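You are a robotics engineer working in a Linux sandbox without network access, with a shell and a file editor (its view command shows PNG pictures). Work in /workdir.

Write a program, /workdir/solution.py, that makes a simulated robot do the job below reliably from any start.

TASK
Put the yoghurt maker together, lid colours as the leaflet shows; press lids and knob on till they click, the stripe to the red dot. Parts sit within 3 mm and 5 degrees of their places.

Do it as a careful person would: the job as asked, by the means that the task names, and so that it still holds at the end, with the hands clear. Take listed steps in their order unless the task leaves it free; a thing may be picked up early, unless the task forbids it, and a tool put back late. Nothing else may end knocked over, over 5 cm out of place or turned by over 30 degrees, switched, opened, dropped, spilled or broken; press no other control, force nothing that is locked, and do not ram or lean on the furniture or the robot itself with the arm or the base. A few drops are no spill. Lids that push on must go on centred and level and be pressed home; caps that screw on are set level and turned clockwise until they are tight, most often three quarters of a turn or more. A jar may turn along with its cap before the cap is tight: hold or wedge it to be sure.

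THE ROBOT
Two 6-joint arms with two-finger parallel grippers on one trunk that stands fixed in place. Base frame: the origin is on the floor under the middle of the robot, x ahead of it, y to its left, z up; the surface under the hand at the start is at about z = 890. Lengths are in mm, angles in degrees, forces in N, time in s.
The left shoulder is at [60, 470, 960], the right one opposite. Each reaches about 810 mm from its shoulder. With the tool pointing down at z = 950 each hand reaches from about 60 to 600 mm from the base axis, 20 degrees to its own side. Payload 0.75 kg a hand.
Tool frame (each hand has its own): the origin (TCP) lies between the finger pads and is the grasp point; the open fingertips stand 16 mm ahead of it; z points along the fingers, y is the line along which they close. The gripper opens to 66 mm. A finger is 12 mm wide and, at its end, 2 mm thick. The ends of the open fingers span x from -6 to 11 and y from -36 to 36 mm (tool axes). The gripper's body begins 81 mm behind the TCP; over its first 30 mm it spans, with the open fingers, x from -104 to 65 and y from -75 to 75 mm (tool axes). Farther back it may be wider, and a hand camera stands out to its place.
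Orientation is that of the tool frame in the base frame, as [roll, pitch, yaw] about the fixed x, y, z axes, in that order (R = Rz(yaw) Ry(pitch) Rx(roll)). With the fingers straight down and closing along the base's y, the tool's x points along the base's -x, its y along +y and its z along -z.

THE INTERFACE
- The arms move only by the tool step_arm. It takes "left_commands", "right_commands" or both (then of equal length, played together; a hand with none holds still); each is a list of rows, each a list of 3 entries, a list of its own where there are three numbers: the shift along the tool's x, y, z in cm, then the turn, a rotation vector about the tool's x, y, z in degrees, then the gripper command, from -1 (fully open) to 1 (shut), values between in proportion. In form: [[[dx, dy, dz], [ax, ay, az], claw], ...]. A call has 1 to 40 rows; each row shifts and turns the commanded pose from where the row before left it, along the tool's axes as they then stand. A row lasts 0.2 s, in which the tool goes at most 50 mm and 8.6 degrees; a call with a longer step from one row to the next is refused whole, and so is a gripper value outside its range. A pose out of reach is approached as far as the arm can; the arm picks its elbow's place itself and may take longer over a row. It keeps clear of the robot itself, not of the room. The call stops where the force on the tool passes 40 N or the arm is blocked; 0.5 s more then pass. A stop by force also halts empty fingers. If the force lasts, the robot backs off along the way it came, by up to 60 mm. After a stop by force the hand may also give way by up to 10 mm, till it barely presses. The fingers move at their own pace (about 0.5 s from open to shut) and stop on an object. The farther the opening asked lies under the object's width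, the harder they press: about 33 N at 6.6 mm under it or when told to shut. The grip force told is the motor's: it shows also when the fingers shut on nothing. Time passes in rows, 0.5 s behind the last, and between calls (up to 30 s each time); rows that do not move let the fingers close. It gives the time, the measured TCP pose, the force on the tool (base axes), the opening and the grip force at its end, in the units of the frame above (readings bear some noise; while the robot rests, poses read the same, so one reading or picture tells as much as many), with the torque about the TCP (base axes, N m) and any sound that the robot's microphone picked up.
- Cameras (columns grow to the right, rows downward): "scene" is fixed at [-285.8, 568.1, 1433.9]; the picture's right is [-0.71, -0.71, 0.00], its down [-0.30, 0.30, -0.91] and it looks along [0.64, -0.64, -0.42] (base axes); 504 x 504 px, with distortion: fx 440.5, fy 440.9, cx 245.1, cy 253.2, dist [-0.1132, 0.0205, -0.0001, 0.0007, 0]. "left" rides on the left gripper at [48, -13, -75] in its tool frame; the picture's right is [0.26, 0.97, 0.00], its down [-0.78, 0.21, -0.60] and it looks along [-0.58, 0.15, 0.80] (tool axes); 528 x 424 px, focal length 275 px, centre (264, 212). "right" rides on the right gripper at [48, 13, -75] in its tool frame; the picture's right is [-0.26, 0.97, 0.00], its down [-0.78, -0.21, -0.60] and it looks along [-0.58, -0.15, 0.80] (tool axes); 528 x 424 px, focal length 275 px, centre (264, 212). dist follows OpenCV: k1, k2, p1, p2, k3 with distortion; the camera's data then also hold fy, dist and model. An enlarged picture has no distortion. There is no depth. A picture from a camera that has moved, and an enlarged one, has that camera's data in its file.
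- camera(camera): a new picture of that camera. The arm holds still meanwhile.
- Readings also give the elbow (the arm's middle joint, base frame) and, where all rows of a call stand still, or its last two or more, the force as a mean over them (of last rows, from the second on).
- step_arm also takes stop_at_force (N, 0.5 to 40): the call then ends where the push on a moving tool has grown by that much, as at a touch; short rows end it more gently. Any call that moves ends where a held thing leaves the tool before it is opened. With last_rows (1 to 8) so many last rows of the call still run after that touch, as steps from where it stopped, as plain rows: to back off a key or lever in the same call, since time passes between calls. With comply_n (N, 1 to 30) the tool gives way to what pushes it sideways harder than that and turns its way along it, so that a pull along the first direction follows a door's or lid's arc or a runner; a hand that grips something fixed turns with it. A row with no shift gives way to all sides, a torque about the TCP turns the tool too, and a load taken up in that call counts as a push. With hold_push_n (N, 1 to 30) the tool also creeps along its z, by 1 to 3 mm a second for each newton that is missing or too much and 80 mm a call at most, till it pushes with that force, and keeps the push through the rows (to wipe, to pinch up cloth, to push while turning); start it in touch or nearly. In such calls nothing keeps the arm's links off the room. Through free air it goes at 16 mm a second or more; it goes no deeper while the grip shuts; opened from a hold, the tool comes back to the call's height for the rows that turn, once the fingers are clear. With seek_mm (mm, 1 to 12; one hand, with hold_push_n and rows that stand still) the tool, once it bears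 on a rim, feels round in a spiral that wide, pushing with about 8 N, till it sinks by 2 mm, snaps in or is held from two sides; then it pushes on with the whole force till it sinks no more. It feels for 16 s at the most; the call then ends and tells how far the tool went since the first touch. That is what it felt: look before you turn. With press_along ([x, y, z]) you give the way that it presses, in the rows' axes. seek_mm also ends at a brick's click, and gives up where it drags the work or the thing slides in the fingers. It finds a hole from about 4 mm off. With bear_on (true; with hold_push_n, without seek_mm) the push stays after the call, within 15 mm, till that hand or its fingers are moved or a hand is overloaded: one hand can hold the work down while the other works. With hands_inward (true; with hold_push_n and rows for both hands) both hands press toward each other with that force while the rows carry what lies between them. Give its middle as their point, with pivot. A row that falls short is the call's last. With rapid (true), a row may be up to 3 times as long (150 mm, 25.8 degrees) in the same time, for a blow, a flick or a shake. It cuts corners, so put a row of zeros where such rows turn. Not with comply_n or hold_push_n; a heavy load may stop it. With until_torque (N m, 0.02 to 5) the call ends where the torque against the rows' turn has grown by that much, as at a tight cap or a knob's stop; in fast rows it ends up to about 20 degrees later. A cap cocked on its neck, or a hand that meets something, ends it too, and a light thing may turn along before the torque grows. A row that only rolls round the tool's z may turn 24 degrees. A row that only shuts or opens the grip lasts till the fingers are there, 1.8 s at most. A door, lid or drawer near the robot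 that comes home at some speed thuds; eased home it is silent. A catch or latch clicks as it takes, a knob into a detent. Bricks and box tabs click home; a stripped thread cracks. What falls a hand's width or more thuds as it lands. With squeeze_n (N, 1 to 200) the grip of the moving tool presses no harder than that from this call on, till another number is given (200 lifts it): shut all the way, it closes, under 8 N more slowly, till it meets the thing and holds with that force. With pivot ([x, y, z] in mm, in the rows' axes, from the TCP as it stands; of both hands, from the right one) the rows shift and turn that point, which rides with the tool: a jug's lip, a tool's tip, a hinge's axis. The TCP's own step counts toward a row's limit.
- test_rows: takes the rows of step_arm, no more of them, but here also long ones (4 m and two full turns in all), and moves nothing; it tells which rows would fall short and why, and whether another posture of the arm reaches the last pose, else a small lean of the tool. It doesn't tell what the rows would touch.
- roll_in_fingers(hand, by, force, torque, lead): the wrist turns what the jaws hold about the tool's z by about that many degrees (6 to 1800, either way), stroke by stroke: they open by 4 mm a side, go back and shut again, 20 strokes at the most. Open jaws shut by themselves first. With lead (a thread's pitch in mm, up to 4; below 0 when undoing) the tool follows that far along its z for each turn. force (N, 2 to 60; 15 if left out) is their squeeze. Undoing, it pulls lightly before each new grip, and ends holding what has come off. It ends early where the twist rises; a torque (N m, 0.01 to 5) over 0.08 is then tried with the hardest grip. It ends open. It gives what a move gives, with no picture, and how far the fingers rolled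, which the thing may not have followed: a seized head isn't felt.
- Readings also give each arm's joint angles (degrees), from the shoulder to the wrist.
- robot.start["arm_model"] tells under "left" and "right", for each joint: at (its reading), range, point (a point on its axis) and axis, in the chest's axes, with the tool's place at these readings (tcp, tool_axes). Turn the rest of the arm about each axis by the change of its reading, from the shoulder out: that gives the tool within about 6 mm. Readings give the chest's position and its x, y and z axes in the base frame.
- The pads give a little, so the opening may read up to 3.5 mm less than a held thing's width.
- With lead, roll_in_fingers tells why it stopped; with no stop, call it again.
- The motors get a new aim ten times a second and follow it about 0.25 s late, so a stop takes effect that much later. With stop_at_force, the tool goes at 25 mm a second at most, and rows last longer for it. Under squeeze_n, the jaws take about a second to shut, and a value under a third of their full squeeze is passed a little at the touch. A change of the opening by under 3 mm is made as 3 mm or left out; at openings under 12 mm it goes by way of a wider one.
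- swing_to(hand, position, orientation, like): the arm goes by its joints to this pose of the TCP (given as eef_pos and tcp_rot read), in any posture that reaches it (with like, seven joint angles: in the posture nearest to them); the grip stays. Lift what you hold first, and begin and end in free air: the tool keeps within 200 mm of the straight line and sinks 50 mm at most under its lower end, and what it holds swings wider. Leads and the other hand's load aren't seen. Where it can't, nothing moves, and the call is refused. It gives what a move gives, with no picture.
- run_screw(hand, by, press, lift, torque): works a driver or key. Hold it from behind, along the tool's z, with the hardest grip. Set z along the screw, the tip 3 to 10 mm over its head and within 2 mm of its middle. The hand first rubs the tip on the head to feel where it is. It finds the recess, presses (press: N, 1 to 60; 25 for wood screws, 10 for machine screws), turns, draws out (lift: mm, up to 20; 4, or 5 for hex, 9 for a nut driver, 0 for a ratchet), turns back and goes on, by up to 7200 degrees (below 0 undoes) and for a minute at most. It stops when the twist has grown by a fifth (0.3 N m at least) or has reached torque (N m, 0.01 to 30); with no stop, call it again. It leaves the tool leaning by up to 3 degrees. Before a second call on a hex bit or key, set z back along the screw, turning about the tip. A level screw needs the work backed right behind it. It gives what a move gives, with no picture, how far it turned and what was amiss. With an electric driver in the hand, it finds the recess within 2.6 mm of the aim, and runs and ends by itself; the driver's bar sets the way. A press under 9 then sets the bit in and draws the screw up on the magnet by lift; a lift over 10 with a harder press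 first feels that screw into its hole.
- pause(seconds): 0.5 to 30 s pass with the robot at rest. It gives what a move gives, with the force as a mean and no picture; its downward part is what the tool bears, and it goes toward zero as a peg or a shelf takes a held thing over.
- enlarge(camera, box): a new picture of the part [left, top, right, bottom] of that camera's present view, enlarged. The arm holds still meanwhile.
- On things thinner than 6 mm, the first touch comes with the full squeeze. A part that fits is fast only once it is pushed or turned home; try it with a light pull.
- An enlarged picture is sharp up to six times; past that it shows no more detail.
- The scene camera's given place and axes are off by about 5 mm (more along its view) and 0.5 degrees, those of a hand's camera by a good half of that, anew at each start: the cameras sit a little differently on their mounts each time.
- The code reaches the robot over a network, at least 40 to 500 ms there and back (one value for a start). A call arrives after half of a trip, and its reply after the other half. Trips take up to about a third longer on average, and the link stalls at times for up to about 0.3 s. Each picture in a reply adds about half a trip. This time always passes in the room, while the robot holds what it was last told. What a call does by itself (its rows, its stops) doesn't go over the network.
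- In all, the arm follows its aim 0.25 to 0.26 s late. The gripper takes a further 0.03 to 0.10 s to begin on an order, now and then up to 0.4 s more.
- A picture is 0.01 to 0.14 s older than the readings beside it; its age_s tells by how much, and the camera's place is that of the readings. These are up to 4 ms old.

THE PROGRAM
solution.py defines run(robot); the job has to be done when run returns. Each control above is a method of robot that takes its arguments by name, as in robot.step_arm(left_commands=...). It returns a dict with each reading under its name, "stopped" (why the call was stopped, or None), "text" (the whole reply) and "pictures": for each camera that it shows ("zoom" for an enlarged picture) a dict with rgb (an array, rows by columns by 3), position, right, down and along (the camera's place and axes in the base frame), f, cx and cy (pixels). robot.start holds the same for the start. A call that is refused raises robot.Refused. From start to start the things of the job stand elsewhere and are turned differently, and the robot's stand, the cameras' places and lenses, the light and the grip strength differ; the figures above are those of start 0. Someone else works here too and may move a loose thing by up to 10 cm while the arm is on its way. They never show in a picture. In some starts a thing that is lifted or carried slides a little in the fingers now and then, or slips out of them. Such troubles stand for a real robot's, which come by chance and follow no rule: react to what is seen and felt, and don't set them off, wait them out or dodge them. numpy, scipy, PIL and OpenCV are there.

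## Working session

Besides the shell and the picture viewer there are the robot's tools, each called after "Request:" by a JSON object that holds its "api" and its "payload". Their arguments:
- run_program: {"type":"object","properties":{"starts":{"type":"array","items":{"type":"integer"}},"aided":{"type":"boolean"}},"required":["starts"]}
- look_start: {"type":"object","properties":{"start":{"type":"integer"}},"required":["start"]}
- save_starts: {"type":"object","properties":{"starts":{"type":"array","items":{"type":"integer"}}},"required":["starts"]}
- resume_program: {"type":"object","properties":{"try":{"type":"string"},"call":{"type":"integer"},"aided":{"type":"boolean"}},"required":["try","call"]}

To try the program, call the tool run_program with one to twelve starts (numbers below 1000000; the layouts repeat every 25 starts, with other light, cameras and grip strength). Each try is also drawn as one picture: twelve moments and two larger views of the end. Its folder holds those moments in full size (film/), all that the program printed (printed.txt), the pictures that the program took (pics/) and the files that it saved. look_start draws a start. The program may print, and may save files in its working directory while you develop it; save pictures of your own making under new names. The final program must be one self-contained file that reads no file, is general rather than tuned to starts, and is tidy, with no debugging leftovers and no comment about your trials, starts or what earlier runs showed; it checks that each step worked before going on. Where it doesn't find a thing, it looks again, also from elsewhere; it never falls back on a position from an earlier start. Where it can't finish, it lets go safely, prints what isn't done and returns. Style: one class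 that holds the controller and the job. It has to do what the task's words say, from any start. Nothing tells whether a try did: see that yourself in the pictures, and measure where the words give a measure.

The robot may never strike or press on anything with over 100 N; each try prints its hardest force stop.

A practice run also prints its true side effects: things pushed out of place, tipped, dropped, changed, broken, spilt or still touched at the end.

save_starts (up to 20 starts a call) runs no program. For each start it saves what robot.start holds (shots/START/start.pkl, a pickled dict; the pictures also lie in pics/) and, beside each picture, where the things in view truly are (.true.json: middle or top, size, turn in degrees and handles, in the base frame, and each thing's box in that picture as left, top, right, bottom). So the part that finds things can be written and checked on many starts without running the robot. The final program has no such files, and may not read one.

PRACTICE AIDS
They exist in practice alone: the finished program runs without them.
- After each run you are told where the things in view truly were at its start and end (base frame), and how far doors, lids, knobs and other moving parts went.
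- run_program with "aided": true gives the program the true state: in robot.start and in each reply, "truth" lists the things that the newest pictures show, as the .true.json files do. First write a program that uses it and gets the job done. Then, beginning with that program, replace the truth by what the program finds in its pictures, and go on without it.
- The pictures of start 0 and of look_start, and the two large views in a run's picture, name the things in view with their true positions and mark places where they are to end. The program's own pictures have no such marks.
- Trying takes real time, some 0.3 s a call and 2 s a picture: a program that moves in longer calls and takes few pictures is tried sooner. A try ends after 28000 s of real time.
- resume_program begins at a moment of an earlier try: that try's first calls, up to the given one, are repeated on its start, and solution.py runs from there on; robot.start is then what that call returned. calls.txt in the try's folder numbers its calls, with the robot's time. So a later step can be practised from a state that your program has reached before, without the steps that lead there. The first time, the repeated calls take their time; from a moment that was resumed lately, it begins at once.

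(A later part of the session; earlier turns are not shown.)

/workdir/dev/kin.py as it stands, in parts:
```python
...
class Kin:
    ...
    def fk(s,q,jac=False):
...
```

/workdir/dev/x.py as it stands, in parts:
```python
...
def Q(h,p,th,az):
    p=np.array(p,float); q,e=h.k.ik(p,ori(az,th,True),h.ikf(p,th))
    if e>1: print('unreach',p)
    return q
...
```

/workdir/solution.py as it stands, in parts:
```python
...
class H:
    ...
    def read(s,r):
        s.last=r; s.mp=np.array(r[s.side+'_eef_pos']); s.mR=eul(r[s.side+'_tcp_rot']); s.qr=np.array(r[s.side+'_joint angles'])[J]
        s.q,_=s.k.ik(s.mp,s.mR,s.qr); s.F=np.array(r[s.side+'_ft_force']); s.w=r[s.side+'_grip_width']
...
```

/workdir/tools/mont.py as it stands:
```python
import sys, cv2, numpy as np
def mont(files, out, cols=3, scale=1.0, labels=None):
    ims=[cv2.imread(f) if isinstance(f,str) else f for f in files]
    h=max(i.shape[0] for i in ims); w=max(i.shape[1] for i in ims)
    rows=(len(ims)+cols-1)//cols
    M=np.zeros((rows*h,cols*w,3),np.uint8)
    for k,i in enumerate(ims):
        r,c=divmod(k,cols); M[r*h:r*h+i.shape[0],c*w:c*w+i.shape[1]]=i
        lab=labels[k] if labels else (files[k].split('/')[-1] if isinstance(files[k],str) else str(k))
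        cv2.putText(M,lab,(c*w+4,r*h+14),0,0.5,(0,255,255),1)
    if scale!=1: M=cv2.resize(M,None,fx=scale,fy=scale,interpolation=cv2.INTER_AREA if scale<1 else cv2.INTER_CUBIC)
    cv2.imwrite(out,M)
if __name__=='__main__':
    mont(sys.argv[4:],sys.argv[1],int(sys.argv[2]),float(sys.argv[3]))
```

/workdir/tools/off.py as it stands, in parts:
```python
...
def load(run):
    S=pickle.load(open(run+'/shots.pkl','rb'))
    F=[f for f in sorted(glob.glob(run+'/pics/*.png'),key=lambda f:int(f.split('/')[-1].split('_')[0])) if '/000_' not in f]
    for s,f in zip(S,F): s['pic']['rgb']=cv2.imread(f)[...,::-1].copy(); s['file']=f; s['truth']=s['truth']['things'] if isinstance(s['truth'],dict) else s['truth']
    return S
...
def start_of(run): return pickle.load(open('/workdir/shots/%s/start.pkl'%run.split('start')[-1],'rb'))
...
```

```bash
cd /workdir; cat dev/e8.py; cat dev/e7.py; cat tools/t8.py; cat tools/t4.py; ls runs/010_start7 runs/010_start7/pics; python3 - <<'E'
import pickle
s=pickle.load(open('shots/0/start.pkl','rb'))
print({k:v for k,v in s.items() if k not in('pictures','text')})
E
```

```text
def run(robot):
    T=things(robot.start['truth']); C=bc(T[0]); h=H(robot,'right')
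    h.travel(h.ikf([380,-350,1120],25))
    az=56; th=35
    P=np.r_[C,929.]-14*fw(az,th)
    h.settle(Q(h,P+[0,0,30],th,az)); h.settle(Q(h,P,th,az),n=1); grip(h,0)
    D=np.array([470,-55])-C
    rel(h,np.r_[D,0],v=8); rel(h,np.r_[(h.mp-h.p)[:2]*0.8,0])
    grip(h,66); rel(h,[0,0,70]); T=sh(h,'up','base'); C=bc(T[0])
    J0=np.array([465,-265.]); az=h.az(J0)+12
    P=np.r_[J0,946.]-12*fw(az,th)
    h.travel(Q(h,P+[0,0,90],th,az)); h.settle(Q(h,P+[0,0,35],th,az)); h.settle(Q(h,P,th,az)); grip(h,0); rel(h,[0,0,100],v=15)
    az=h.az(C)+12; P=np.r_[C,946.+32]-12*fw(az,th)
    h.travel(Q(h,P+[0,0,50],th,az)); h.settle(Q(h,P+[0,0,18],th,az)); rel(h,[0,0,-30],v=4)
    grip(h,60); rel(h,[0,0,70]); T=sh(h,'up','yoghurt jar','base'); Jt=near(T,'yoghurt jar',C)
    L0=np.array([385,-350.]); az=h.az(L0)+12
    P=np.r_[L0,900.]-12*fw(az,th); grip(h,66)
    h.travel(Q(h,P+[0,0,130],th,az)); h.settle(Q(h,P+[0,0,30],th,az)); h.settle(Q(h,P,th,az)); grip(h,0); rel(h,[0,0,140],v=15)
    C=np.array(Jt['centre'][:2]); az=h.az(C)+12
    P=np.r_[C,1020]-12*fw(az,th); h.travel(Q(h,P+[0,0,20],th,az))
    rad=np.array([np.cos(np.radians(az)),np.sin(np.radians(az))]); lat=np.array([-rad[1],rad[0]])
    for off in (0*rad,2*rad,-2*rad,2*lat,-2*lat,3.5*rad,-3.5*rad,3.5*lat,0*rad):
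        print('--- offset',off.round(1))
        h.settle(Q(h,P,th,az)); T=sh(h,'hover'); l=near(T,'black',C); d=np.array(l['centre'])-h.mp
        h.settle(Q(h,np.r_[C+off,1002.]-d,th,az),tol=0.7); say(h,'set'); sh(h,'set','black','yoghurt jar')
        grip(h,64); T=sh(h,'open','black'); l=near(T,'black',C)
        if l['centre'][2]<980: break
        h.settle(Q(h,np.r_[l['centre'][:2],l['centre'][2]+1]-12*fw(az,th),th,az),n=1); 
        if off is not None: grip(h,0); say(h,'regrip'); rel(h,[0,0,50])
    h.settle(Q(h,np.r_[C,1002.]-d,th,az),tol=0.7); grip(h,64); sh(h,'open','black'); rel(h,[0,0,50]); grip(h,0)
    P=np.r_[C,1004]-15*fw(az,th); h.settle(Q(h,P,th,az)); say(h,'press'); sh(h,'press','black')
    for i in range(12):
        rel(h,[0,0,-5],v=3); say(h,'press'); sh(h,'press','black')
    rel(h,[0,0,100]); grip(h,66); sh(h,'up','black','yoghurt jar','base')
    pickle.dump(SHOTS,open('shots.pkl','wb')); pickle.dump(h.log,open('log.pkl','wb'))
def near(T,name,p):
    return min((t for t in T if name in t['name']),key=lambda t:np.linalg.norm(np.array(t['centre'][:2])-p[:2]))
def sh(h,tag,*what):
    T=things(h.shot(tag)['truth'])
    for name in what:
        try: t=near(T,name,h.mp+12*h.mR[:,2]); print('      ',t['name'],t['centre'],t['yaw'],t['tilt'],t['foot_top_z'])
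        except ValueError: pass
    return T
def run(robot):
    T=things(robot.start['truth']); C=bc(T[0]); h=H(robot,'right')
    h.travel(h.ikf([380,-350,1120],25))
    az=56; th=35
    P=np.r_[C,929.]-14*fw(az,th)
    h.settle(Q(h,P+[0,0,30],th,az)); h.settle(Q(h,P,th,az),n=1); grip(h,0); say(h,'grip')
    D=np.array([470,-55])-C
    rel(h,np.r_[D,0],v=8); say(h,'drag'); rel(h,np.r_[(h.mp-h.p)[:2]*0.8,0]);say(h,'relax')
    grip(h,66); say(h,'open'); rel(h,[0,0,70]); say(h,'up'); T=sh(h,'up','base'); C=bc(T[0]); print(C)
    J0=np.array([465,-265.]); az=h.az(J0)+12
    P=np.r_[J0,946.]-12*fw(az,th)
    h.travel(Q(h,P+[0,0,90],th,az))
    h.settle(Q(h,P+[0,0,35],th,az)); say(h,'jar hover'); sh(h,'hover')
    h.settle(Q(h,P,th,az)); say(h,'jar down'); sh(h,'down','yoghurt jar')
    grip(h,0); say(h,'jar grip'); sh(h,'grip','yoghurt jar')
    rel(h,[0,0,100],v=15); say(h,'lift'); sh(h,'lift','yoghurt jar')
    az=h.az(C)+12; P=np.r_[C,946.+32]-12*fw(az,th)
    h.travel(Q(h,P+[0,0,50],th,az)); sh(h,'over','yoghurt jar')
    h.settle(Q(h,P+[0,0,18],th,az)); say(h,'well hover'); sh(h,'hover','yoghurt jar','base')
    for i in range(6):
        rel(h,[0,0,-5],v=3); say(h,'in'); sh(h,'in','yoghurt jar')
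    grip(h,60); say(h,'open'); sh(h,'open','yoghurt jar','base')
    rel(h,[0,0,60]); T=sh(h,'up','yoghurt jar','base'); Jt=near(T,'yoghurt jar',C); 
    L0=np.array([385,-350.]); az=h.az(L0)+12
    P=np.r_[L0,900.]-12*fw(az,th); grip(h,66)
    h.travel(Q(h,P+[0,0,130],th,az))
    h.settle(Q(h,P+[0,0,30],th,az)); say(h,'lid hover'); sh(h,'hover')
    h.settle(Q(h,P,th,az)); say(h,'lid down'); sh(h,'down','black')
    grip(h,0); say(h,'lid grip'); sh(h,'grip','black')
    rel(h,[0,0,140],v=15); say(h,'lift'); sh(h,'lift','black')
    C=np.array(Jt['centre'][:2]); zt=Jt['foot_top_z'][1]
    az=h.az(C)+12; P=np.r_[C,zt+6]-12*fw(az,th)
    h.travel(Q(h,P+[0,0,40],th,az)); sh(h,'over','black')
    h.settle(Q(h,P+[0,0,8],th,az)); say(h,'jar hover'); sh(h,'hover','black','yoghurt jar')
    for i in range(12):
        rel(h,[0,0,-4],v=3); say(h,'in'); sh(h,'in','black')
    grip(h,66); say(h,'open'); sh(h,'open','black','yoghurt jar','base')
    rel(h,[0,0,70]); sh(h,'up','black','yoghurt jar','base')
    pickle.dump(SHOTS,open('shots.pkl','wb'))
exec(open('/workdir/tools/off.py').read())
D=pickle.load(open('view/basefits.pkl','rb'))
for (run,side),d in D.items():
    if 'start12' in run or side=='left': continue
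    k=Kin(start_of(run),side); C=at(d[0]['C'],0)
    def res(x,raw=False):
        r=[]; Z=turn([0,0,x[8]])
        for o in d:
            p,R=k.fk(o['q']+x[:6]); pt=Z@(o['pt']-C)+C+[x[6],x[7],0]; A=turn([0,0,bearing(p-k.sh)])
            r.append(np.r_[A.T@(pt-p),A.T@turn_of(Z@o['Rtrue']@R.T)])
        r=np.array(r)
        return r if raw else np.r_[(r/[.5,.5,.5,.2,.2,.2]).ravel(),x[:6]/2,x[6:8]/0.7,x[8]/0.4]
    x=least_squares(res,np.zeros(9)).x; r=res(x,True)
    print(run[-7:],x.round(2),'rms',np.sqrt((r**2).mean(0)).round(2))
    if run in RUNS[:3]:
        for o,e in zip(d,r): print('     ',e.round(2),'lag',(o['qc']-o['q']).round(1),o['q'].round(0))
exec(open('/workdir/tools/off.py').read())
ims=[]; M={}
for run in RUNS:
    S=load(run); st=start_of(run)
    for side in ('right','left'):
        mc,mR=mount_of(st,side); out=[]
        ss=[s for s in S if s['side']==side]
        pic=dict(ss[0]['pic']); pic['rgb']=np.percentile([s['pic']['rgb'] for s in ss[:6]],75,axis=0).astype(np.uint8)
        for p in [pic]+[s['pic'] for s in ss if s['tag']=='base'][:2]:
            v=mkview(p); v.place,v.axes=mc,mR; v.clear=np.ones(v.rgb.shape[:2],np.float32)
            o=finger_outline(65.9); f=fit_outline(v,o,mc,[3,3,3,.3,.3,.3],reach=10)
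            c=mc-f.turn.T@f.shift
            out.append('%s %s %.2f'%((c-mc).round(1),turn_of(f.turn).round(1),f.score))
            if p is pic:
                M[run,side]=(c,f.turn.T@mR)
                v.clear=fmask(v,c,f.turn.T@mR,65.9,4); ims.append(draw(v,[carried(f,o[:,:3])],1))
        print(run[-7:],side,mc.round(1),*out,sep=' | ')
pickle.dump(M,open('view/mounts.pkl','wb'))
mont(ims[:12],'view/a.png',4,0.85)
runs/010_start7:
calls.txt
film
film.png
pics
printed.txt
shots.pkl
solution.py

runs/010_start7/pics:
000_left.json
000_left.png
000_right.json
000_right.png
000_scene.json
000_scene.png
001_right.json
001_right.png
005_right.json
005_right.png
007_right.json
007_right.png
010_right.json
010_right.png
012_right.json
012_right.png
014_right.json
014_right.png
017_right.json
017_right.png
019_right.json
019_right.png
022_right.json
022_right.png
024_right.json
024_right.png
027_right.json
027_right.png
029_right.json
029_right.png
031_right.json
031_right.png
034_right.json
034_right.png
036_right.json
036_right.png
038_right.json
038_right.png
041_right.json
041_right.png
043_right.json
043_right.png
046_right.json
046_right.png
048_right.json
048_right.png
051_left.json
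051_left.png
055_left.json
055_left.png
057_left.json
057_left.png
060_left.json
060_left.png
062_left.json
062_left.png
064_left.json
064_left.png
067_left.json
067_left.png
069_left.json
069_left.png
071_left.json
071_left.png
074_left.json
074_left.png
{'stopped': None, 'clock': 0.0, 'left_eef_pos': [396.8, 469.8, 1112.0], 'left_tcp_rot': [179.9, -0.5, -179.9], 'left_ft_force': [-0.1, -0.3, -0.7], 'left_moment': [-0.01, 0.02, 0.0], 'left_grip_width': 65.9, 'left_gripper_force': 0.1, 'left_joint angles': [0.1, -3.2, 0.0, 83.8, -0.1, 100.0, 0.1], 'left_elbow': [103.2, 470.1, 1263.0], 'right_eef_pos': [343.6, -318.8, 1116.8], 'right_tcp_rot': [-179.7, -0.4, -179.9], 'right_ft_force': [0.1, -0.5, 0.1], 'right_moment': [0.02, -0.02, 0.04], 'right_grip_width': 65.9, 'right_gripper_force': 0.1, 'right_joint angles': [28.1, -6.0, 0.0, 86.0, -0.1, 100.5, 28.0], 'right_elbow': [84.9, -456.9, 1264.9], 'chest position': [0.0, 0.0, 959.8], 'chest axes': [[1.0, 0.0, 0.0], [0.0, 1.0, 0.0], [0.0, 0.0, 1.0]], 'arm_model': {'left': {'at': [0.08, -3.17, 0.0, 83.77, -0.08, 99.97, 0.11], 'range': [[-175.0, 175.0], [-104.0, 70.0], [0.0, 0.0], [2.0, 178.0], [-175.0, 175.0], [-105.0, 126.0], [-175.0, 175.0]], 'point': [[60.0, 470.0, -48.1], [60.0, 470.0, 0.0], [60.0, 470.0, 0.0], [102.9, 469.9, 302.8], [300.2, 469.6, 335.5], [398.9, 469.5, 351.8], [397.8, 469.6, 247.1]], 'axis': [[0.0, 0.0, -1.0], [0.0015, 1.0, 0.0], [0.0, 0.0, 0.0], [0.0015, 1.0, 0.0], [-0.9866, 0.0015, -0.1633], [0.0013, 1.0, 0.0013], [0.01, -0.0013, 1.0]], 'slides': [False, False, False, False, False, False, False], 'tcp': [396.9, 469.8, 152.1], 'tool_axes': [[-1.0, -0.0014, 0.0092], [-0.0014, 1.0, 0.0013], [-0.0092, 0.0013, -1.0]]}, 'right': {'at': [28.11, -6.0, 0.0, 86.0, -0.07, 100.55, 28.0], 'range': [[-175.0, 175.0],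 [-104.0, 70.0], [0.0, 0.0], [2.0, 178.0], [-175.0, 175.0], [-105.0, 126.0], [-175.0, 175.0]], 'point': [[60.0, -470.0, -48.0], [60.0, -470.0, 0.0], [60.0, -470.0, 0.0], [84.6, -456.9, 304.6], [258.3, -364.1, 339.3], [345.2, -317.6, 356.7], [344.4, -318.2, 251.9]], 'axis': [[0.0, 0.0, 1.0], [-0.4712, 0.882, 0.0], [0.0, 0.0, 0.0], [-0.4712, 0.882, 0.0], [0.8686, 0.464, 0.1737], [-0.471, 0.8821, -0.0012], [-0.0079, -0.0055, -1.0]], 'slides': [False, False, False, False, False, False, False], 'tcp': [343.7, -318.8, 156.9], 'tool_axes': [[-1.0, -0.0009, 0.0071], [-0.001, 1.0, -0.0055], [-0.0071, -0.0055, -1.0]]}}}
```

View /workdir/start0/pics/000_scene.png

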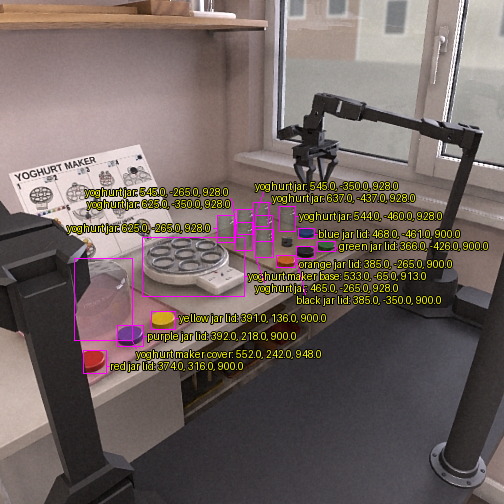

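```bash
cd /workdir; cat runs/010_start7/solution.py | sed -n '/^def run/,$p'; cat > tools/u1.py <<'E'
exec(open('/workdir/tools/off.py').read())
S=load('runs/010_start7')
for i,s in enumerate(S): print(i,s['side'],s['tag'],s['mp'].round(0),s['pic']['f'])
mont([s['pic']['rgb'][...,::-1] for s in S[:12]],'view/a.png',4,0.85)
mont([s['pic']['rgb'][...,::-1] for s in S[20:32]],'view/b.png',4,0.85)
E
python3 tools/u1.py
```

```text
def run(robot):
    T=robot.start['truth']; T=T['things'] if isinstance(T,dict) else T
    b=T[0]; a=np.radians(b['yaw']+90); C=np.array(b['centre'][:2])+30*np.array([np.cos(a),np.sin(a)])
    for side in ('right','left'):
        h=H(robot,side); sg=1 if side=='right' else -1
        def pol(az,r,z): return [60+r*np.cos(np.radians(az)),h.k.sh[1]+sg*r*np.sin(np.radians(az)),z]
        def v(P,th,tag):
            q=h.ikf(P,th); h.travel(q+h.lag(q,q-h.q),hold=3); h.shot(tag)
        h.shot('start')
        q=h.ikf(pol(20,330,1120),25); h.travel(q)
        if side=='right':
            for az,r,z,th in ((20,330,1090,35),(10,420,1080,40),(10,540,1070,45),(25,500,1080,40),(42,560,1090,40),(55,480,1090,35)): v(pol(az,r,z),th,'survey')
            for az in (50,35,20): v(pol(az,520,1120),75,'leaflet')
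        else:
            for az,r,z,th in ((25,330,1090,35),(40,400,1090,35),(22,500,1100,40),(44,580,1110,45)): v(pol(az,r,z),th,'survey')
        d=C-h.k.sh[:2]; r=np.hypot(*d); az=abs(np.degrees(np.arctan2(d[1],d[0])))
        if side=='right':
            for daz,dr,z,th in ((0,-30,1060,38),(0,-20,1000,35),(-4,-10,990,38),(4,-10,990,38),(0,-60,1000,25),(0,20,1000,45),(0,-20,1000,35)): v(pol(az+daz,min(r+dr,690),z),th,'base')
        else:
            for daz,dr,z,th in ((0,-70,1060,55),(2,-50,1040,55),(4,-60,1020,50)): v(pol(az+daz,min(r+dr,700),z),th,'base')
        if side=='right':
            v(pol(30,480,1080),30,'survey')
            for t in T:
                if t['name']=='yoghurt jar' and (t['centre'][0]>700 or t['centre'][0]<490): v(t['centre'][:2]+[1010],50 if t['centre'][0]>700 else 30,'jar')
        else:
            v(pol(35,520,1110),40,'survey')
            t=[t for t in T if 'cover' in t['name']][0]; v(t['centre'][:2]+[1060],40,'cover')
        h.travel(h.ikf(pol(15,330,1120),25))
    pickle.dump(SHOTS,open('shots.pkl','wb'))
0 right start [ 318. -272. 1118.] 274.6
1 right survey [ 369. -358. 1092.] 274.6
2 right survey [ 472. -396. 1081.] 274.6
3 right survey [ 593. -376. 1074.] 274.6
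4 right survey [ 511. -259. 1080.] 274.6
5 right survey [ 477.  -92. 1096.] 274.6
6 right survey [ 335.  -77. 1090.] 274.6
7 right leaflet [ 395.  -73. 1121.] 274.6
8 right leaflet [ 487. -172. 1122.] 274.6
9 right leaflet [ 550. -292. 1117.] 274.6
10 right base [ 476.  -36. 1062.] 274.6
11 right base [481. -28. 998.] 274.6
12 right base [516. -51. 990.] 274.6
13 right base [454.   7. 989.] 274.6
14 right base [ 454.  -56. 1000.] 274.6
15 right base [ 508.    0. 1004.] 274.6
16 right base [481. -30. 997.] 274.6
17 right survey [ 474. -230. 1079.] 274.6
18 right jar [ 788. -422. 1009.] 274.6
19 right jar [ 465. -215. 1006.] 274.6
20 left start [ 397.  471. 1112.] 274.6
21 left survey [ 359.  331. 1092.] 274.6
22 left survey [ 366.  214. 1089.] 274.6
23 left survey [ 526.  281. 1102.] 274.6
24 left survey [ 478.   65. 1111.] 274.6
25 left base [ 449.   38. 1057.] 274.6
26 left base [ 446.    8. 1040.] 274.6
27 left base [ 424.    5. 1019.] 274.6
28 left survey [ 487.  171. 1109.] 274.6
29 left cover [ 542.  272. 1058.] 274.6
```

View /workdir/view/a.png

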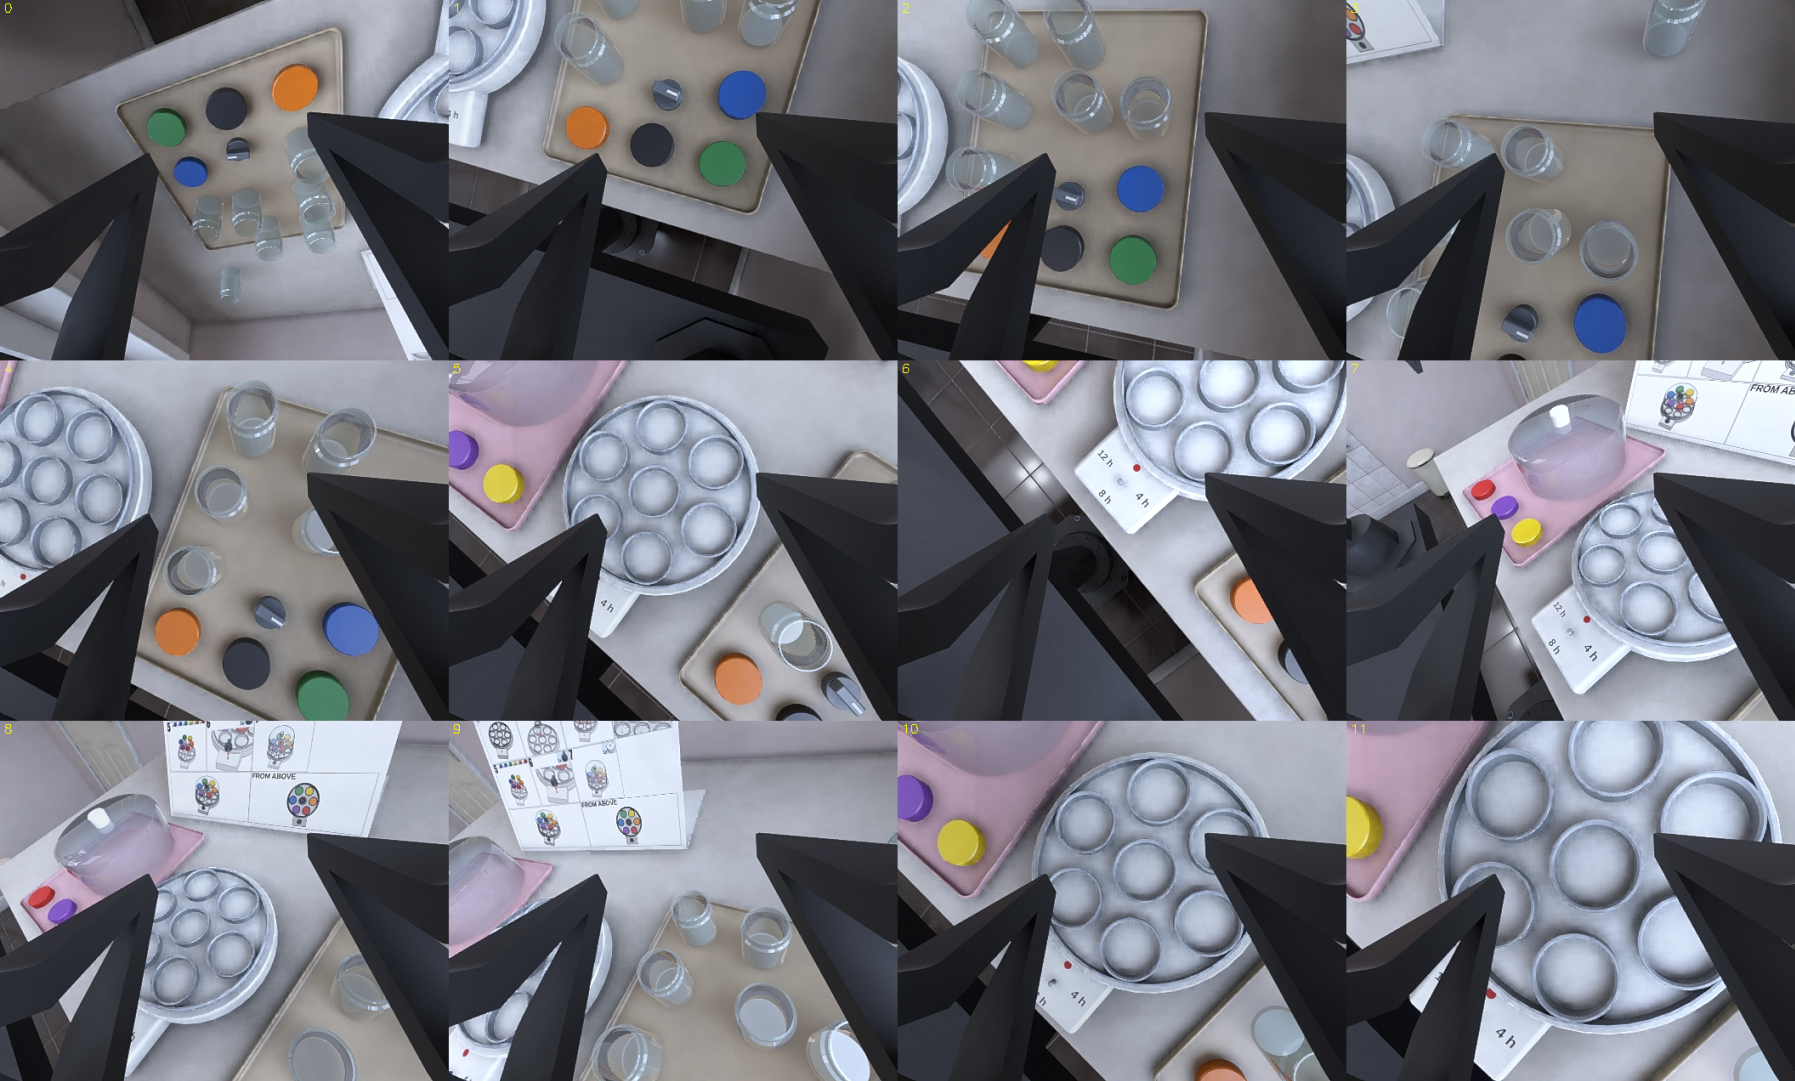

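View /workdir/view/b.png

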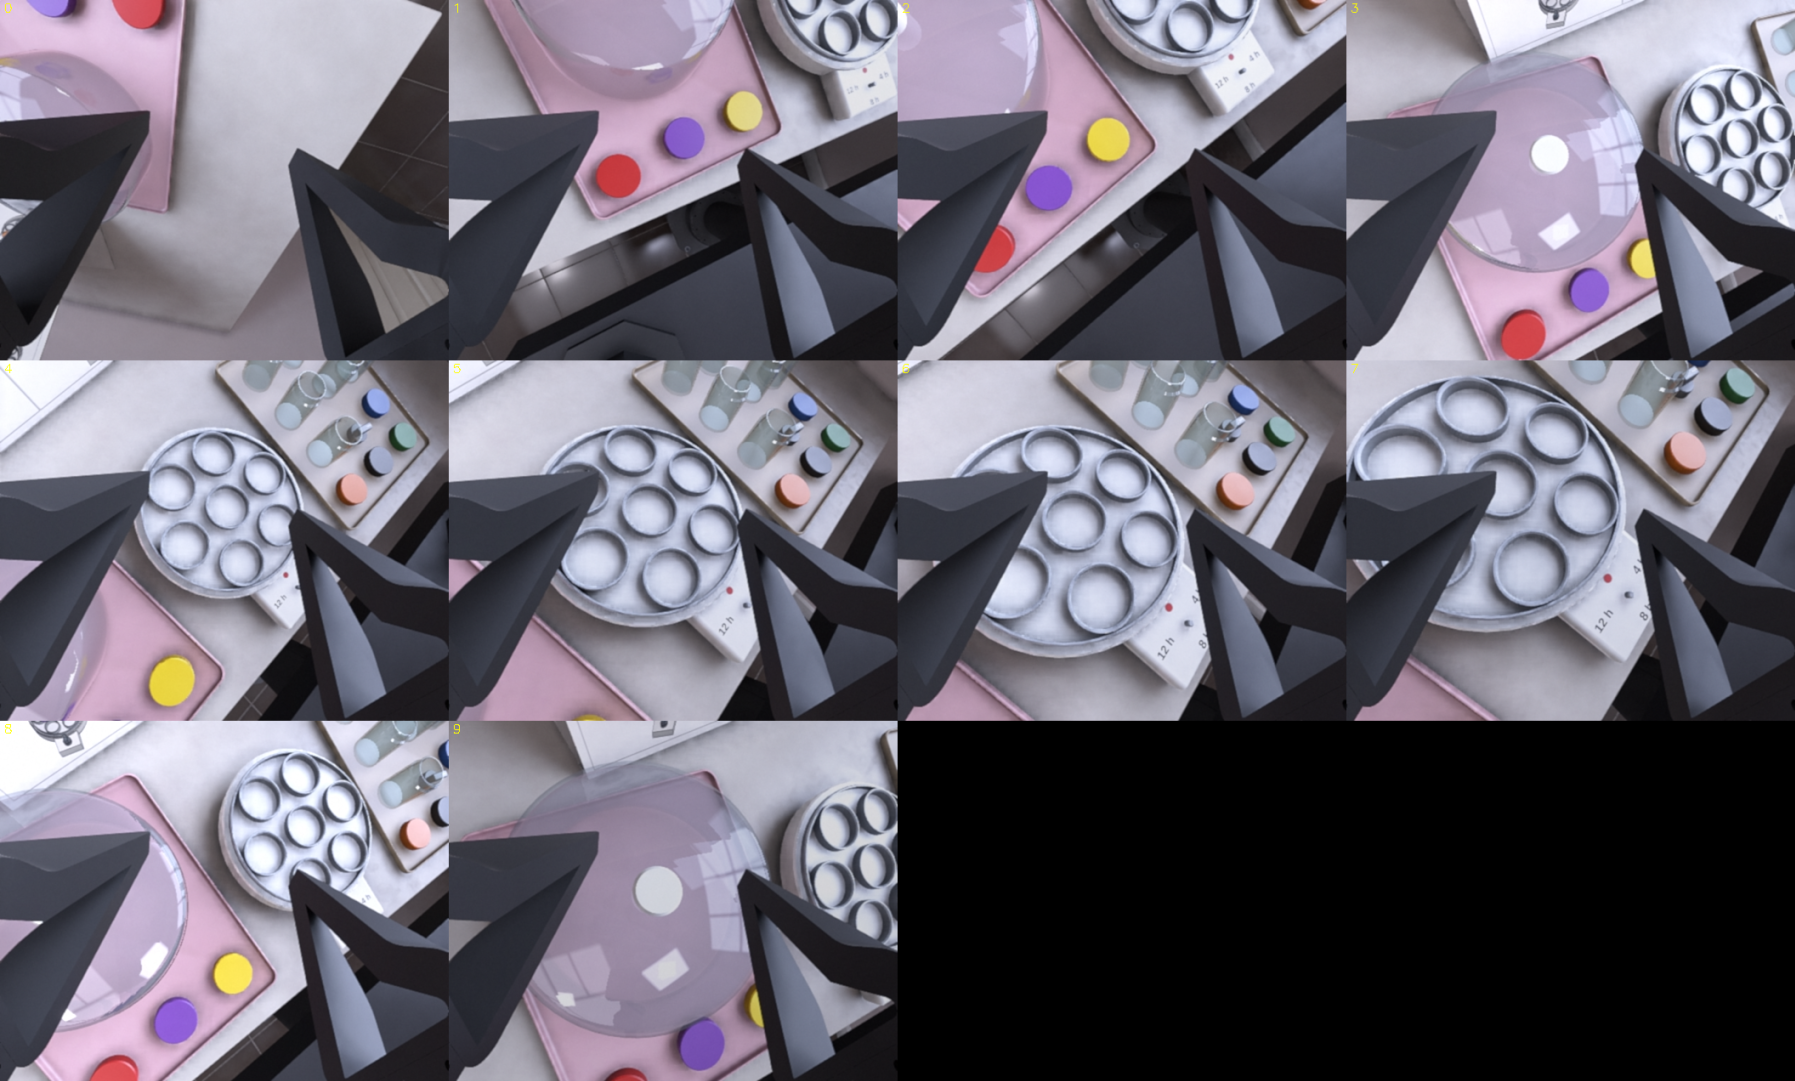

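```bash
cd /workdir; cat > tools/u2.py <<'E'
exec(open('/workdir/tools/off.py').read())
S=load('runs/013_start0')
print([(i,s['tag']) for i,s in enumerate(S)])
mont([S[i]['pic']['rgb'][...,::-1] for i in (1,2,4,5,6,12,13,14,15,18,19,20)],'view/a.png',4,0.9)
L=pickle.load(open('runs/014_start0/log.pkl','rb'))
k=Kin(start_of('runs/014_start0'),'right')
X=[];Y=[];Q=[]
for l in L:
    p,R,J=k.fk(l['q'],True)
    tau=J[:3].T@l['F']/1000+J[3:].T@l['M']
    X.append(l['qc']-l['q']);Y.append(tau);Q.append(l['q'])
X=np.array(X);Y=np.array(Y)
for j in range(6):
    A=np.c_[X[:,j],np.ones(len(X))]; c=np.linalg.lstsq(A,Y[:,j],rcond=None)[0]
    print(j,c.round(3),np.std(Y[:,j]-A@c).round(3),np.std(Y[:,j]).round(3))
for x,y,q,l in list(zip(X,Y,Q,L))[-30:]: print(x.round(2),y.round(2),q.round(2),l['F'])
E
python3 tools/u2.py; python3 tools/t8.py | grep start
```

```text
[(0, 'up'), (1, 'hover'), (2, 'down'), (3, 'grip'), (4, 'lift'), (5, 'over'), (6, 'hover'), (7, 'in'), (8, 'in'), (9, 'in'), (10, 'in'), (11, 'in'), (12, 'in'), (13, 'open'), (14, 'up'), (15, 'hover'), (16, 'down'), (17, 'grip'), (18, 'lift'), (19, 'over'), (20, 'hover'), (21, 'in'), (22, 'in'), (23, 'in'), (24, 'in'), (25, 'in'), (26, 'in'), (27, 'in'), (28, 'in'), (29, 'in'), (30, 'in'), (31, 'in'), (32, 'in'), (33, 'open'), (34, 'up')]
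0 [-2.101 -0.527] 0.493 0.737
1 [-2.315 -1.866] 2.481 3.414
2 [-5.824  0.2  ] 1.776 4.003
3 [-0.094  0.154] 0.275 0.277
4 [ 1.699 -0.447] 1.702 1.801
5 [ 0.002 -0.006] 0.041 0.041
[-0.37  0.35 -0.49  0.71 -0.04 -0.54] [ 0.55  1.62  5.65 -0.19  2.98  0.04] [ 44.6   11.57  90.96  12.72  44.45 157.8 ] [-12.  -11.5  -5.5]
[-0.37  0.35 -0.49  0.71 -0.04 -0.54] [ 0.09 -0.49 -1.33  0.13 -0.48  0.02] [ 44.6   11.57  90.96  12.72  44.45 157.8 ] [2.5 2.9 2. ]
[ 0.01 -0.7   0.63  0.58 -0.52 -0.43] [-0.91 -2.03 -4.4   0.12 -1.97  0.04] [ 44.69  11.58  92.91  12.86  42.24 157.55] [8.6 6.7 5.7]
[-0.02 -0.63  0.42  0.59 -0.16 -0.43] [-0.88 -1.79 -3.94  0.04 -1.74 -0.01] [ 44.72  11.52  93.12  12.86  41.87 157.56] [7.9 5.9 5.1]
[-0.04 -1.74 -0.48  0.55  0.2  -0.23] [-0.52  4.89  4.16 -0.41  0.92  0.01] [ 44.75  10.98  86.57  11.    50.39 160.08] [ -0.5  -1.9 -10.5]
[-0.28  0.2   0.62  1.14 -0.21 -1.15] [-0.67 -3.23 -3.18 -0.05 -0.86 -0.06] [ 44.94  11.56  90.99  11.8   43.96 158.98] [3.  1.1 7.3]
[-0.52  0.01  0.66  1.02 -0.09 -1.17] [ 0.34 -2.23 -2.58  0.23 -0.99 -0.  ] [ 44.95  11.58  91.04  12.76  44.05 158.04] [1.6 2.9 4.6]
[-0.24 -0.18  0.53  0.43  0.09 -0.4 ] [ 0.21 -2.16 -3.11  0.23 -1.52 -0.02] [ 44.43  11.59  91.22  13.34  44.01 157.17] [3.1 4.2 4.2]
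[-0.05 -0.38  0.4   0.02 -0.02  0.08] [-0.35 -0.95 -1.25  0.04 -0.81  0.02] [ 44.46  11.6   91.23  13.21  44.28 157.37] [1.4 0.8 1.2]
[-0.06 -0.36  0.28  0.    0.09  0.1 ] [ 0.11 -1.79 -2.98  0.21 -1.26 -0.02] [ 44.47  11.58  91.35  13.23  44.18 157.35] [4.  4.6 4.4]
[-0.12 -1.72 -0.56  0.1   0.45  0.06] [-0.09  4.46  4.04 -0.3   1.01 -0.  ] [ 44.54  11.55  84.44  11.41  52.74 159.98] [-1.7 -2.  -9.8]
[-0.13 -1.67  0.18  0.31 -0.4  -0.11] [-0.56  4.03  4.33 -0.46  1.34  0.01] [ 44.54  11.51  83.7   11.19  53.59 160.16] [-2.7 -4.4 -9.4]
[-0.03 -2.04  1.07  0.47 -0.71 -0.27] [-0.86 -0.12 -5.11  0.17 -3.04  0.03] [ 44.66  11.44  90.72  12.45  44.77 158.1 ] [14.  12.8  3.1]
[-0.14 -2.3   1.27  0.81 -0.95 -0.54] [-0.76  0.2  -5.15  0.15 -3.19  0.01] [ 44.73  11.22  91.01  12.37  44.77 158.2 ] [14.5 13.7  2.5]
[-0.22 -2.14  0.96  0.39 -0.66 -0.39] [-0.27 -0.48 -5.49  0.23 -3.13 -0.03] [ 44.7   10.77  91.54  13.1   44.24 157.8 ] [13.3 13.9  3.9]
[-0.32 -1.92  0.61  0.54 -0.39 -0.24] [-0.49  1.02 -2.87  0.12 -2.1   0.06] [ 44.73  10.67  91.65  12.61  44.21 157.77] [ 9.8  9.5 -0.2]
[-0.3  -1.67  0.86  0.73 -0.64 -0.36] [-0.49 -0.57 -4.97  0.15 -2.76 -0.03] [ 44.7   10.61  92.12  12.65  43.57 157.58] [12.2 11.9  3.8]
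[-0.3  -1.46  0.81  0.7  -0.5  -0.46] [-0.68 -1.1  -5.55  0.15 -2.98 -0.03] [ 44.71  10.6   92.86  12.91  42.56 157.37] [12.8 12.   4.7]
[-0.29 -1.09  1.01  0.63 -0.46 -0.49] [-0.3  -2.87 -6.42  0.29 -2.99 -0.05] [ 44.69  10.45  93.35  13.21  41.64 157.08] [11.  11.1  7.9]
[-0.23 -0.58  1.01  0.43 -0.39 -0.3 ] [-0.19 -3.8  -6.99  0.36 -3.09 -0.06] [ 44.63  10.17  94.02  13.67  40.7  156.56] [10.4 10.7  9.5]
[-0.22 -0.13  1.1   0.41 -0.32 -0.3 ] [ 0.38 -4.97 -7.2   0.53 -2.84 -0.06] [ 44.63   9.96  94.59  13.95  39.76 156.21] [ 7.9  9.5 11.5]
[-0.23  0.26  1.3   0.49 -0.37 -0.4 ] [-0.31 -6.52 -8.09  0.48 -3.01  0.  ] [ 44.64   9.83  95.02  14.15  38.95 155.95] [ 7.9  7.7 14.4]
[-0.26  0.69  1.41  0.53 -0.16 -0.55] [ 0.27 -7.75 -8.61  0.63 -2.98 -0.02] [ 44.67   9.68  95.53  14.4   37.87 155.74] [ 6.   7.2 16.5]
[-0.29  1.05  1.67  0.68 -0.23 -0.88] [-0.45 -9.24 -9.55  0.55 -3.21 -0.02] [ 44.69   9.6   95.87  14.55  37.09 155.68] [ 6.4  5.5 19.3]
[-0.21  1.52  1.59  0.34 -0.08 -0.39] [ -0.28 -10.54 -10.05   0.59  -3.19  -0.06] [ 44.61   9.43  96.53  15.21  36.08 154.8 ] [ 4.8  4.2 21.5]
[-0.22  1.96  1.66  0.31  0.04 -0.4 ] [ -0.2  -12.69 -12.06   0.82  -3.86  -0.01] [ 44.62   9.3   97.04  15.57  35.11 154.4 ] [ 5.4  5.1 25.7]
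[-0.22  2.29  1.96  0.32  0.04 -0.45] [  0.26 -13.37 -11.44   0.83  -3.31  -0.06] [ 44.62   9.3   97.29  15.92  34.27 154.02] [ 2.   2.5 26.5]
[-0.21  2.63  2.13  0.27  0.14 -0.43] [ -0.05 -14.99 -13.43   0.91  -4.15  -0.07] [ 44.61   9.3   97.66  16.34  33.32 153.55] [ 4.1  3.9 29.7]
[-0.2  -1.39 -0.26  0.31 -0.1   0.27] [ 0.69  4.01  4.38 -0.1   1.43 -0.02] [ 44.61   9.16  86.12  11.39  51.12 159.41] [-4.2 -2.6 -9.5]
[-0.26 -1.37 -0.13  0.77 -0.13 -0.42] [ 0.19  3.3   3.9  -0.24  1.33 -0.  ] [ 44.67   9.14  85.99  10.92  51.14 160.1 ] [-3.8 -3.4 -8.1]
_start1 [ 0.44 -0.58  1.03  0.71 -2.13  2.47  0.24 -0.    0.6 ] rms [0.27 0.35 0.13 0.06 0.11 0.03]
start10 [-0.55  1.17 -2.28  1.36  1.92 -1.65 -0.81 -0.73  0.45] rms [0.66 0.4  0.5  0.04 0.14 0.03]
_start5 [ 0.92  0.78 -1.05 -2.15  0.42  0.59 -0.26 -0.48  0.62] rms [0.38 0.45 0.36 0.18 0.08 0.05]
_start8 [-1.14  0.39 -1.05  2.37  1.66 -0.29 -0.23 -0.08 -0.27] rms [0.46 0.16 0.25 0.1  0.1  0.04]
start11 [ 1.43  1.33 -2.19 -3.63  1.31  0.27 -0.37 -0.41  0.19] rms [0.5  0.31 0.41 0.14 0.12 0.04]
start14 [ 1.75  0.38 -0.1  -4.14 -1.35 -4.27  0.02 -0.48  1.26] rms [0.38 0.62 0.47 0.08 0.09 0.07]
start16 [ 0.1   0.08 -0.2   0.22 -0.47 -2.9  -0.22 -0.17 -0.01] rms [0.37 0.37 0.37 0.14 0.14 0.03]
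start17 [ 0.07  0.04  0.1   0.04 -0.5  -0.71 -0.11 -0.28  0.58] rms [0.55 0.5  0.44 0.09 0.13 0.07]
start18 [ 0.47  1.67 -2.53 -1.92  2.35 -3.13 -0.71 -0.77  0.18] rms [0.61 0.44 0.44 0.07 0.09 0.05]
_start2 [-0.1   0.43 -0.74  0.21  0.55  1.09 -0.08 -0.35  0.69] rms [0.6  0.42 0.32 0.05 0.17 0.08]
_start7 [ 1.76  1.08 -1.46 -4.22  0.46  4.11 -0.26 -0.5   0.48] rms [0.51 0.38 0.43 0.2  0.15 0.05]
```

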